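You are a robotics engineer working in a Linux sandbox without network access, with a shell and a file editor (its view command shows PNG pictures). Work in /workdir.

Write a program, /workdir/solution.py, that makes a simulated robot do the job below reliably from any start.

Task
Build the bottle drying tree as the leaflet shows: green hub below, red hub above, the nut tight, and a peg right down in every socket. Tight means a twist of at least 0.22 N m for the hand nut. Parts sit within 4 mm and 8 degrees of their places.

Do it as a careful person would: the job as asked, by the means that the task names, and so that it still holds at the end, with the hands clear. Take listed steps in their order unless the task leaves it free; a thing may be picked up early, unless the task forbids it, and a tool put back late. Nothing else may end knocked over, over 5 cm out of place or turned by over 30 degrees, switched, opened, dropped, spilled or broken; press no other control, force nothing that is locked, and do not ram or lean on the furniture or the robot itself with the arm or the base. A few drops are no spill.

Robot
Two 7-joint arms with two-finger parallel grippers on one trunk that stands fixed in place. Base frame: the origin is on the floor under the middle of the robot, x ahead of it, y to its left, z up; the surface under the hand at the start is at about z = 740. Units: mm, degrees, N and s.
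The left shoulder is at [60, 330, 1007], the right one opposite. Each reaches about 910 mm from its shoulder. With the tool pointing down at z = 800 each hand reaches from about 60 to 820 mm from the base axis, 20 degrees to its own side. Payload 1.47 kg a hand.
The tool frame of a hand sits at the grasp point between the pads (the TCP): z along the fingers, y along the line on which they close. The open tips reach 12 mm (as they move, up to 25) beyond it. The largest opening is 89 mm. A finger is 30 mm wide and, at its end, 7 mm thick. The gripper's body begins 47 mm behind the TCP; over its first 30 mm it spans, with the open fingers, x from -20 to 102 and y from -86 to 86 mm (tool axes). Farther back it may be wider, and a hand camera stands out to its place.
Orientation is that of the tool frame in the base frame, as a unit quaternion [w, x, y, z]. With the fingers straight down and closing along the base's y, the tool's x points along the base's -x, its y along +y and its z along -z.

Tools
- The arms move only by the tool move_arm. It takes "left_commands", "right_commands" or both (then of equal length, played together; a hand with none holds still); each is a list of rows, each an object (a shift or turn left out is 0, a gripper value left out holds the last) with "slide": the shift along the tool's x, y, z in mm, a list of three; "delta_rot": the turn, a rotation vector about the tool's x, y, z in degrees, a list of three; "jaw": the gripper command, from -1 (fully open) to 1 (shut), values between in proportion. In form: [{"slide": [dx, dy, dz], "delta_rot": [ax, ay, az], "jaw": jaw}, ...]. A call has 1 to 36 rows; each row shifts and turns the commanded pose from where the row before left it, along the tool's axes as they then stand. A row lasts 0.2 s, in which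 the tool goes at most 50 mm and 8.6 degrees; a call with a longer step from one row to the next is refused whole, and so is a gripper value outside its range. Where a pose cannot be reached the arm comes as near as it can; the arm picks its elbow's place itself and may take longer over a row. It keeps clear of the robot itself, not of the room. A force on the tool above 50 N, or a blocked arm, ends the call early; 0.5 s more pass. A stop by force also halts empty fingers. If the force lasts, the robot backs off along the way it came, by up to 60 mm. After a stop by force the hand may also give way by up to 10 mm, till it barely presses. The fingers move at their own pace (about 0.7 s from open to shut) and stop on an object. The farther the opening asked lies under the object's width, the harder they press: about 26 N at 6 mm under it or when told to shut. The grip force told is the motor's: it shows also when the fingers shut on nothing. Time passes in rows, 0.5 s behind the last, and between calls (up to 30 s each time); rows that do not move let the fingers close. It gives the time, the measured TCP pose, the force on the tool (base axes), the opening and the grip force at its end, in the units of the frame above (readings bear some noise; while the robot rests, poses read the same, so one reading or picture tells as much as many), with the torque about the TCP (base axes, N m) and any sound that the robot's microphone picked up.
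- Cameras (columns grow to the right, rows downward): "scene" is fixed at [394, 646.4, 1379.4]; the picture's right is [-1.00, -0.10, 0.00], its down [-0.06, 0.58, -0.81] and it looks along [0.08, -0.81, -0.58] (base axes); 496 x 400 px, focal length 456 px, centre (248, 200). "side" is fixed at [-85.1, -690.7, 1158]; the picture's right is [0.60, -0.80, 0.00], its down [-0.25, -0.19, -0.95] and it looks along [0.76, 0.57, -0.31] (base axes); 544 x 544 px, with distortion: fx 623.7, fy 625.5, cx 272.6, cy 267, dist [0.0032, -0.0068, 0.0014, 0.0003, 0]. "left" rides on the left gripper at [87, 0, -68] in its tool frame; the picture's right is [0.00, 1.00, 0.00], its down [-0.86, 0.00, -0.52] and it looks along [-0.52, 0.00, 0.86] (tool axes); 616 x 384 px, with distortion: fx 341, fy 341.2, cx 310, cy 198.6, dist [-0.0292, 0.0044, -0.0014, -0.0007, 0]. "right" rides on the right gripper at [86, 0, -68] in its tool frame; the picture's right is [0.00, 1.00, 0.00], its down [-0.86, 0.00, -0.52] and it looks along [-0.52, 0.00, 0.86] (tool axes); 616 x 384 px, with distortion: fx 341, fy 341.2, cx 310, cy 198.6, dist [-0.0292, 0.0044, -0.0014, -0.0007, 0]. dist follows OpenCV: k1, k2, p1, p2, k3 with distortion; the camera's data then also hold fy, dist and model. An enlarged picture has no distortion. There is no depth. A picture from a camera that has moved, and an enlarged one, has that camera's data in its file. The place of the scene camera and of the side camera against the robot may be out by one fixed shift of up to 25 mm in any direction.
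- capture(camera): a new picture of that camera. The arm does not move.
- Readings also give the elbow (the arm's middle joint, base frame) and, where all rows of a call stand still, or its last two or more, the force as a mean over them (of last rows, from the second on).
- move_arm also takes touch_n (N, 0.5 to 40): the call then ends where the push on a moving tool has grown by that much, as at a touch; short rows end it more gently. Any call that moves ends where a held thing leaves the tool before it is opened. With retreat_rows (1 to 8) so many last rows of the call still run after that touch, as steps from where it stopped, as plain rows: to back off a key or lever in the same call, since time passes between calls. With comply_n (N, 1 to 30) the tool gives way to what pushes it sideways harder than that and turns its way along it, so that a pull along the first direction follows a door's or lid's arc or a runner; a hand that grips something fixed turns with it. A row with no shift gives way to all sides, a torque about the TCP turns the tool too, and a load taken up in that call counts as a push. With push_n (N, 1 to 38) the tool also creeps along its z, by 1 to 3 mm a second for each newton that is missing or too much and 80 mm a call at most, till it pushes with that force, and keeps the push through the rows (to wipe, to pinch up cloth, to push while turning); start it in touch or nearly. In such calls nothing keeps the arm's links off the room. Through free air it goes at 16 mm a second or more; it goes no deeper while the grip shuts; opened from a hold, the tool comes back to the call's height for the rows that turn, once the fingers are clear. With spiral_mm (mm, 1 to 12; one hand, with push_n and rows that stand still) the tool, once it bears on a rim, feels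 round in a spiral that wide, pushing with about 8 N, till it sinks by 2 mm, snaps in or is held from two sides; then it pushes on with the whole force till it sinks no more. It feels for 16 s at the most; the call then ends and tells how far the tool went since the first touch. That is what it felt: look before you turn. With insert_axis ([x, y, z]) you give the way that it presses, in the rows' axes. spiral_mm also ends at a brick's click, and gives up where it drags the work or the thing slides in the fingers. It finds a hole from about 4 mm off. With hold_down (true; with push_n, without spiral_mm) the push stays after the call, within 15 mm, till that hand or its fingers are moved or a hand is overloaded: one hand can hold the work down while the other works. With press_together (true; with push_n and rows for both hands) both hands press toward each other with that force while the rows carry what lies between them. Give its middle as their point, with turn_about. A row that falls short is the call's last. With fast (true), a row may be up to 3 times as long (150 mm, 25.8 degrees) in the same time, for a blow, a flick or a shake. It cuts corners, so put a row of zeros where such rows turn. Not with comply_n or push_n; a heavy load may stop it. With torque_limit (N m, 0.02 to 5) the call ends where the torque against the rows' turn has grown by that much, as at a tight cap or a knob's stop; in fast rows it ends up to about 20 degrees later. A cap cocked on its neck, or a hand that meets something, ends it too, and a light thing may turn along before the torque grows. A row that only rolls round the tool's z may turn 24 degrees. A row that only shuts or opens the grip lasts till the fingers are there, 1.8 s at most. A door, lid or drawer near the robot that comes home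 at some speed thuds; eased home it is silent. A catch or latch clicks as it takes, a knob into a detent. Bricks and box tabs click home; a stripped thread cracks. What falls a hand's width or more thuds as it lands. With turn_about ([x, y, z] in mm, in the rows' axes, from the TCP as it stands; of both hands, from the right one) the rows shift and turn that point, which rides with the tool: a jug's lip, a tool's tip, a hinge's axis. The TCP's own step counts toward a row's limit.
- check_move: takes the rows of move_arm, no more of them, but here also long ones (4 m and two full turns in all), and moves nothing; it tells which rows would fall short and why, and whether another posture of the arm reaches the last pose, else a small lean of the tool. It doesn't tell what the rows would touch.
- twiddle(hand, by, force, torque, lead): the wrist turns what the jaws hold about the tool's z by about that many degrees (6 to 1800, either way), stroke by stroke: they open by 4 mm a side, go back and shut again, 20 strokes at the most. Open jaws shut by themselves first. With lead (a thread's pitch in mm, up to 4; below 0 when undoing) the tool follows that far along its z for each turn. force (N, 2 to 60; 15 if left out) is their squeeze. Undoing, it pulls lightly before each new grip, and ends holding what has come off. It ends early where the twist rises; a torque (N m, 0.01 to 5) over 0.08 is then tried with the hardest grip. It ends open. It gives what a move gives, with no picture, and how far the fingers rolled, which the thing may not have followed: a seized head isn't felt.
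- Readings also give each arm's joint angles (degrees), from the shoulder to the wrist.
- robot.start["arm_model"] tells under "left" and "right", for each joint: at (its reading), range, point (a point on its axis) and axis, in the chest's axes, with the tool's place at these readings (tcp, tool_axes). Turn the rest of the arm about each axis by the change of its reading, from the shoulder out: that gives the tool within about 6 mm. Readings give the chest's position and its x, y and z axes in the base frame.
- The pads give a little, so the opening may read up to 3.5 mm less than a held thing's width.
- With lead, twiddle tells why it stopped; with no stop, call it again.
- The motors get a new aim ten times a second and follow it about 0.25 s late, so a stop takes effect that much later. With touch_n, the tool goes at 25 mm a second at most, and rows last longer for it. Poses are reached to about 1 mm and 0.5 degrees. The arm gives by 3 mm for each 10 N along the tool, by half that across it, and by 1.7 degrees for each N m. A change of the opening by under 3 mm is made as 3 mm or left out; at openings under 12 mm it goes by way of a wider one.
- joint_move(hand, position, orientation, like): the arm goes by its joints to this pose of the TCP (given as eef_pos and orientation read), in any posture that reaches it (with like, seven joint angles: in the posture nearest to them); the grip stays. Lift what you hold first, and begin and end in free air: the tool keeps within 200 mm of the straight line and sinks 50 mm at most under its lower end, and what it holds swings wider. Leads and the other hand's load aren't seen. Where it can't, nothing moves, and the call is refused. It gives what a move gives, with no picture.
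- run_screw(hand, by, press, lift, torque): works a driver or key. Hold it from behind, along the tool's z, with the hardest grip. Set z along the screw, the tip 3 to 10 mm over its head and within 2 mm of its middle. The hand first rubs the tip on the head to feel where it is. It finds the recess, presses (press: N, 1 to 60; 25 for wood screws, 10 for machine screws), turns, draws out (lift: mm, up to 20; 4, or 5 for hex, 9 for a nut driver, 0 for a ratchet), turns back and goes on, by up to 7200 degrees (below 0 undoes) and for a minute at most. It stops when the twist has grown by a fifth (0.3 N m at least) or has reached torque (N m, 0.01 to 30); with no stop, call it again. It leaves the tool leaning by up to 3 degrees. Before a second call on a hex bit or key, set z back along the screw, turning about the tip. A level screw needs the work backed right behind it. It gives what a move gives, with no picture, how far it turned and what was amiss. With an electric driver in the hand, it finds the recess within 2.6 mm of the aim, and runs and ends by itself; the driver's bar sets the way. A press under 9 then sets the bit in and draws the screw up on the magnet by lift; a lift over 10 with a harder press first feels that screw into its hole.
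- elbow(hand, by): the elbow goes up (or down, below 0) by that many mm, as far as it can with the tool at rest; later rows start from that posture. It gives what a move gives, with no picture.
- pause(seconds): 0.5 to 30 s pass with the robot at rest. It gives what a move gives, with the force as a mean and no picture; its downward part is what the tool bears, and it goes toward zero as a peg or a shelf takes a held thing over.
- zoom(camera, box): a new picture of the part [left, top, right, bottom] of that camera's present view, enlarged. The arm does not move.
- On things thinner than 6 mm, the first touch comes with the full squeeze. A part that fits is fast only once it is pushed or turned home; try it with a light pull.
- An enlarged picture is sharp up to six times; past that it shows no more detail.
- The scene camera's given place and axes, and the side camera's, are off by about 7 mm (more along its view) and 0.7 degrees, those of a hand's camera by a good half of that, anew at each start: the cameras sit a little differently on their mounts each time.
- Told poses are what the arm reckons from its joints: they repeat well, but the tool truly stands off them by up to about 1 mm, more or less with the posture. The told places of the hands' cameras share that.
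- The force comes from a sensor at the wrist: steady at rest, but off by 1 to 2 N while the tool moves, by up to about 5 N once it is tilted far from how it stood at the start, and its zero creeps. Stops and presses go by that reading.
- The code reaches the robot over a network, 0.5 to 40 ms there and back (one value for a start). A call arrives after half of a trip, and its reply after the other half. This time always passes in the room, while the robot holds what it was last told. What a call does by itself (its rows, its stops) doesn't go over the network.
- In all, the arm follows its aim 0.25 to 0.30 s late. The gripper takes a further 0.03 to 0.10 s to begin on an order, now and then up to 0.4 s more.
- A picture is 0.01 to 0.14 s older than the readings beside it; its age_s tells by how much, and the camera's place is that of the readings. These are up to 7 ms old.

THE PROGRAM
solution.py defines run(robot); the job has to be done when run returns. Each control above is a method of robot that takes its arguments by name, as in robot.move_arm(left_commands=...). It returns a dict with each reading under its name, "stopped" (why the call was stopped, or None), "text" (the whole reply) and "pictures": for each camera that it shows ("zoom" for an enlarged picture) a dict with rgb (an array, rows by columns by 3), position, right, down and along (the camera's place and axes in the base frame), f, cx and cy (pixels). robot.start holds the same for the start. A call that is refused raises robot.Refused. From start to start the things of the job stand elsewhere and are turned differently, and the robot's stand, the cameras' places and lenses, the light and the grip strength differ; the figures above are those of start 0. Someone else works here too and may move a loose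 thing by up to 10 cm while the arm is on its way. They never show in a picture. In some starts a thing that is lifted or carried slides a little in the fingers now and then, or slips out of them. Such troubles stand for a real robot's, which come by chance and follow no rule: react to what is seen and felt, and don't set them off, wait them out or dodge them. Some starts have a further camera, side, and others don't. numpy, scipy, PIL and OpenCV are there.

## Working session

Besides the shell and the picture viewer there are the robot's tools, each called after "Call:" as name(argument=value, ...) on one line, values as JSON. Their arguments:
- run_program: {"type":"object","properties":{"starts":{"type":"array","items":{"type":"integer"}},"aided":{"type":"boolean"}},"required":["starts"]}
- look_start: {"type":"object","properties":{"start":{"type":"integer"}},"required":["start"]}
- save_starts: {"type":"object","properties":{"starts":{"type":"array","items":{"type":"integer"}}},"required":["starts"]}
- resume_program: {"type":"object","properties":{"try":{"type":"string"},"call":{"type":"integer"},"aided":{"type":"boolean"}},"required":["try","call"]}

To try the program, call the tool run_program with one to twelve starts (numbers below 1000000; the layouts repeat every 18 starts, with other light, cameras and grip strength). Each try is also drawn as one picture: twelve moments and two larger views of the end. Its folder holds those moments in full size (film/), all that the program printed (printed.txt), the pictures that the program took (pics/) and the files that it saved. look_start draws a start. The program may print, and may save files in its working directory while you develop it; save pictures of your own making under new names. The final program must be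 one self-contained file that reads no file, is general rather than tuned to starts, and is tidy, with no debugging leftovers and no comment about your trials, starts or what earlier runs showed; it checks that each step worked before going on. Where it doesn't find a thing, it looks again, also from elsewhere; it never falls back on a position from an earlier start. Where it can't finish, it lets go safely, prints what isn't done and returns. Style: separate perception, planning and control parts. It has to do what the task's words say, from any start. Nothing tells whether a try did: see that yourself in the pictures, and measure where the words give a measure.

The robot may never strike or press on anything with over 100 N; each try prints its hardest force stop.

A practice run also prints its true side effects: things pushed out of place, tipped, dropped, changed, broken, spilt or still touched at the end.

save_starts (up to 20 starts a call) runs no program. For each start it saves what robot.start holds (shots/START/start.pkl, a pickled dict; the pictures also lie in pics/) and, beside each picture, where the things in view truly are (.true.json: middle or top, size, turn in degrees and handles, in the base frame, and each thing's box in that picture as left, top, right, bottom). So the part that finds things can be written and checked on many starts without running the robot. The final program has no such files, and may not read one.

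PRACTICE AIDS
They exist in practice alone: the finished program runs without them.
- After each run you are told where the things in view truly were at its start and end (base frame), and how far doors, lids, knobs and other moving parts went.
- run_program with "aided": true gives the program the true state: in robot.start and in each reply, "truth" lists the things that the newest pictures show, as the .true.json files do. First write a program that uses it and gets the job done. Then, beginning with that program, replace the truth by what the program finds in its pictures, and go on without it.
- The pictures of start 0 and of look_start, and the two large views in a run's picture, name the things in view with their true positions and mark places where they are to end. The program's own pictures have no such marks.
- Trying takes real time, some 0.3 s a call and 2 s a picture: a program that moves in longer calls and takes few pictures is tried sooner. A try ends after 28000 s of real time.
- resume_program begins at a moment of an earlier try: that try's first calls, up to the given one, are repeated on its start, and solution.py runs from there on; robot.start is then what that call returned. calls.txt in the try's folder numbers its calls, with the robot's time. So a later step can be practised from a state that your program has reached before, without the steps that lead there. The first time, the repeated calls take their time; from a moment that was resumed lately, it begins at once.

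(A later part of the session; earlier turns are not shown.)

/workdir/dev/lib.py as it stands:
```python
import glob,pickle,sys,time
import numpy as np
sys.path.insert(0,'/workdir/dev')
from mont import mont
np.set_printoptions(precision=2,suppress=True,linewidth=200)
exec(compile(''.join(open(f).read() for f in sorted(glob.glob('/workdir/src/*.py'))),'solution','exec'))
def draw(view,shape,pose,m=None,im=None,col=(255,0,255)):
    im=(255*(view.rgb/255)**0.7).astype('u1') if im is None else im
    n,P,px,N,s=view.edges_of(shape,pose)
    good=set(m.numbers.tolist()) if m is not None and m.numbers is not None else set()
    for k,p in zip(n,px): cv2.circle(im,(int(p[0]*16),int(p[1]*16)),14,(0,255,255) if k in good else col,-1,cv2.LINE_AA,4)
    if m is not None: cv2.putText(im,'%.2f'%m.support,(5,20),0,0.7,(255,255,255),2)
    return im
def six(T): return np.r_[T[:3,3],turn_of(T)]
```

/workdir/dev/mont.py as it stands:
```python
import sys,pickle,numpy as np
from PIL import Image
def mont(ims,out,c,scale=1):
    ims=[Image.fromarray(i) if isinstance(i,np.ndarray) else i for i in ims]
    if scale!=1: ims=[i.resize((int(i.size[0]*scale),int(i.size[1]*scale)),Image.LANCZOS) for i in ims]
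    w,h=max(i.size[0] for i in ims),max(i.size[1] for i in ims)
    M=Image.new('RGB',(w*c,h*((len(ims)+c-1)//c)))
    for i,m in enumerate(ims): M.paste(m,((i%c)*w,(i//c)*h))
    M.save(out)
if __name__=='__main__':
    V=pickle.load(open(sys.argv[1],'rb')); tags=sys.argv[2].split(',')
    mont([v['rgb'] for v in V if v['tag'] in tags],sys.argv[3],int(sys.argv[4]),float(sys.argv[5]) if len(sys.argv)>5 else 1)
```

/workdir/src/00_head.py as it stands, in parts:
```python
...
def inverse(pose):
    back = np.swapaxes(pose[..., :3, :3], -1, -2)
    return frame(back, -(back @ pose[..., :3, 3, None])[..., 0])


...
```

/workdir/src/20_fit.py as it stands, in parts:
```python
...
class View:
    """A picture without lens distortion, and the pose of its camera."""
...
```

View /tmp/a.png

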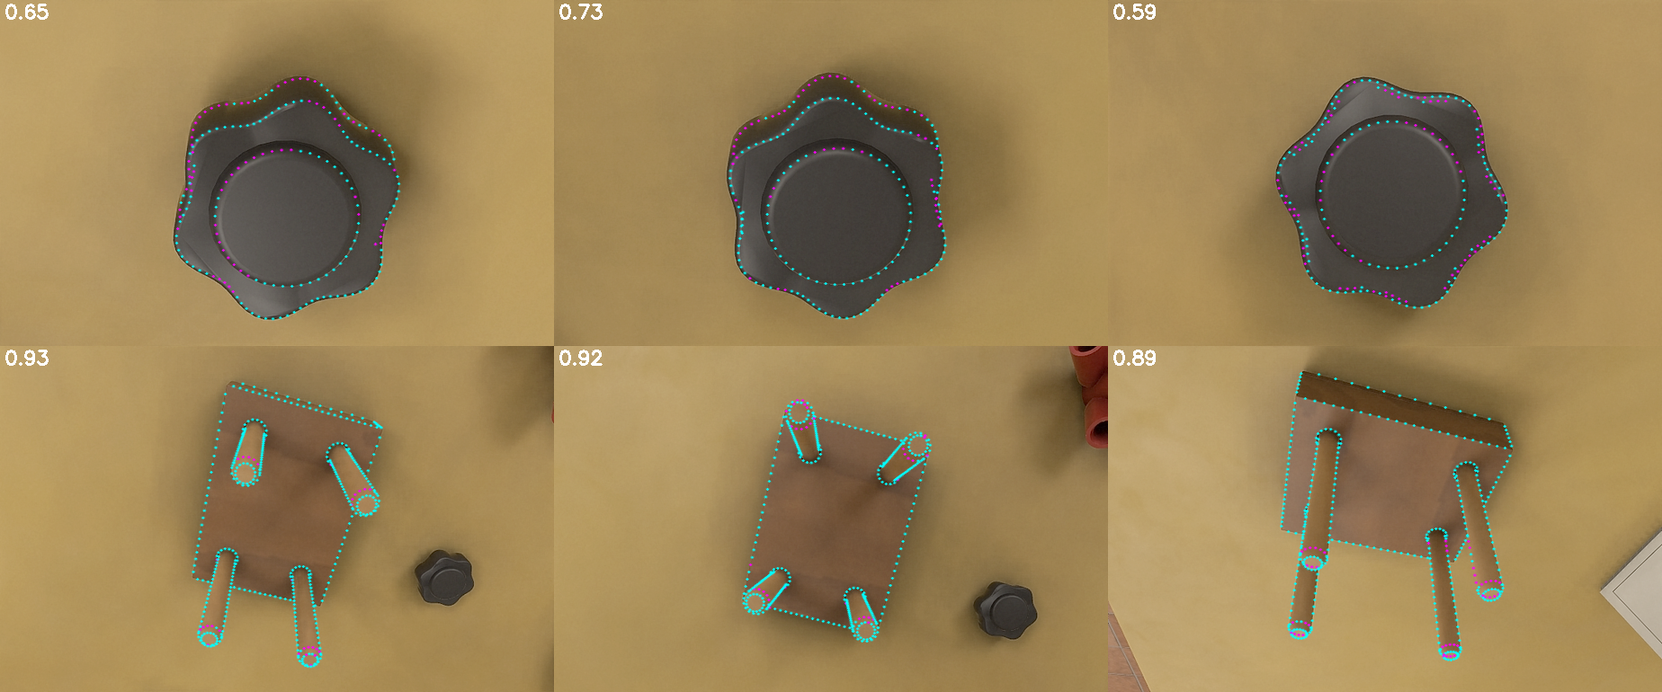

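```bash
cd /workdir/dev; cat > /tmp/k.py <<'E'
import sys; sys.path.insert(0,'/workdir/dev')
from lib import *
V=pickle.load(open('../runs/004_start0/views.pkl','rb'))+pickle.load(open('../runs/005_start0/views.pkl','rb'))
for h in('left','right'):
    M=[inverse(v['tool'])@View(v).told for v in V if v['cam']==h]
    d=np.array([six(inverse(M[0])@m) for m in M]); print(h,np.mean(M,0)[:3].round(4).tolist(),d.std(0))
ims=[]
for i in (0,3,8,9,13,15):
  s=pickle.load(open(f'../shots/{i}/start.pkl','rb'))
  for h in ('left','right'):
    v=View(s['pictures'][h]); L=np.log(cv2.GaussianBlur(v.rgb.astype('f4'),(0,0),1.0)+6)
    c=np.dstack([L[...,0]-L[...,1],L[...,2]-L[...,1],L.mean(2)])
    y=c[...,1]<np.percentile(c[...,1],25); t=np.median(c[y],0); c-=t
    print(i,h,t)
    if h=='left' or i in(8,15): ims+=[v.rgb,np.clip(128+np.dstack([c[...,0]*300,-c[...,0]*100,c[...,1]*150]),0,255).astype('u1')]
mont(ims,'/tmp/a.png',4,0.7)
E
python3 /tmp/k.py
```

```text
left [[-0.0004, -0.8555, -0.5178, 87.0748], [1.0, 0.0001, -0.001, 0.3021], [0.0009, -0.5178, 0.8555, -68.3913]] [0.16 0.18 0.12 0.05 0.05 0.04]
right [[-0.0007, -0.8555, -0.5179, 86.0786], [1.0, -0.0001, -0.0012, 1.1793], [0.001, -0.5179, 0.8555, -67.9732]] [0.14 0.16 0.17 0.06 0.05 0.06]
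0 left [ 0.27 -0.71  4.39]
0 right [ 0.26 -0.67  4.59]
3 left [ 0.26 -0.62  4.56]
3 right [ 0.25 -0.58  4.82]
8 left [ 0.24 -0.7   4.58]
8 right [ 0.29 -0.7   4.53]
9 left [ 0.34 -0.73  4.59]
9 right [ 0.26 -0.7   4.71]
13 left [ 0.24 -0.64  4.65]
13 right [ 0.24 -0.66  4.62]
15 left [ 0.34 -0.76  4.28]
15 right [ 0.37 -0.75  4.25]
```

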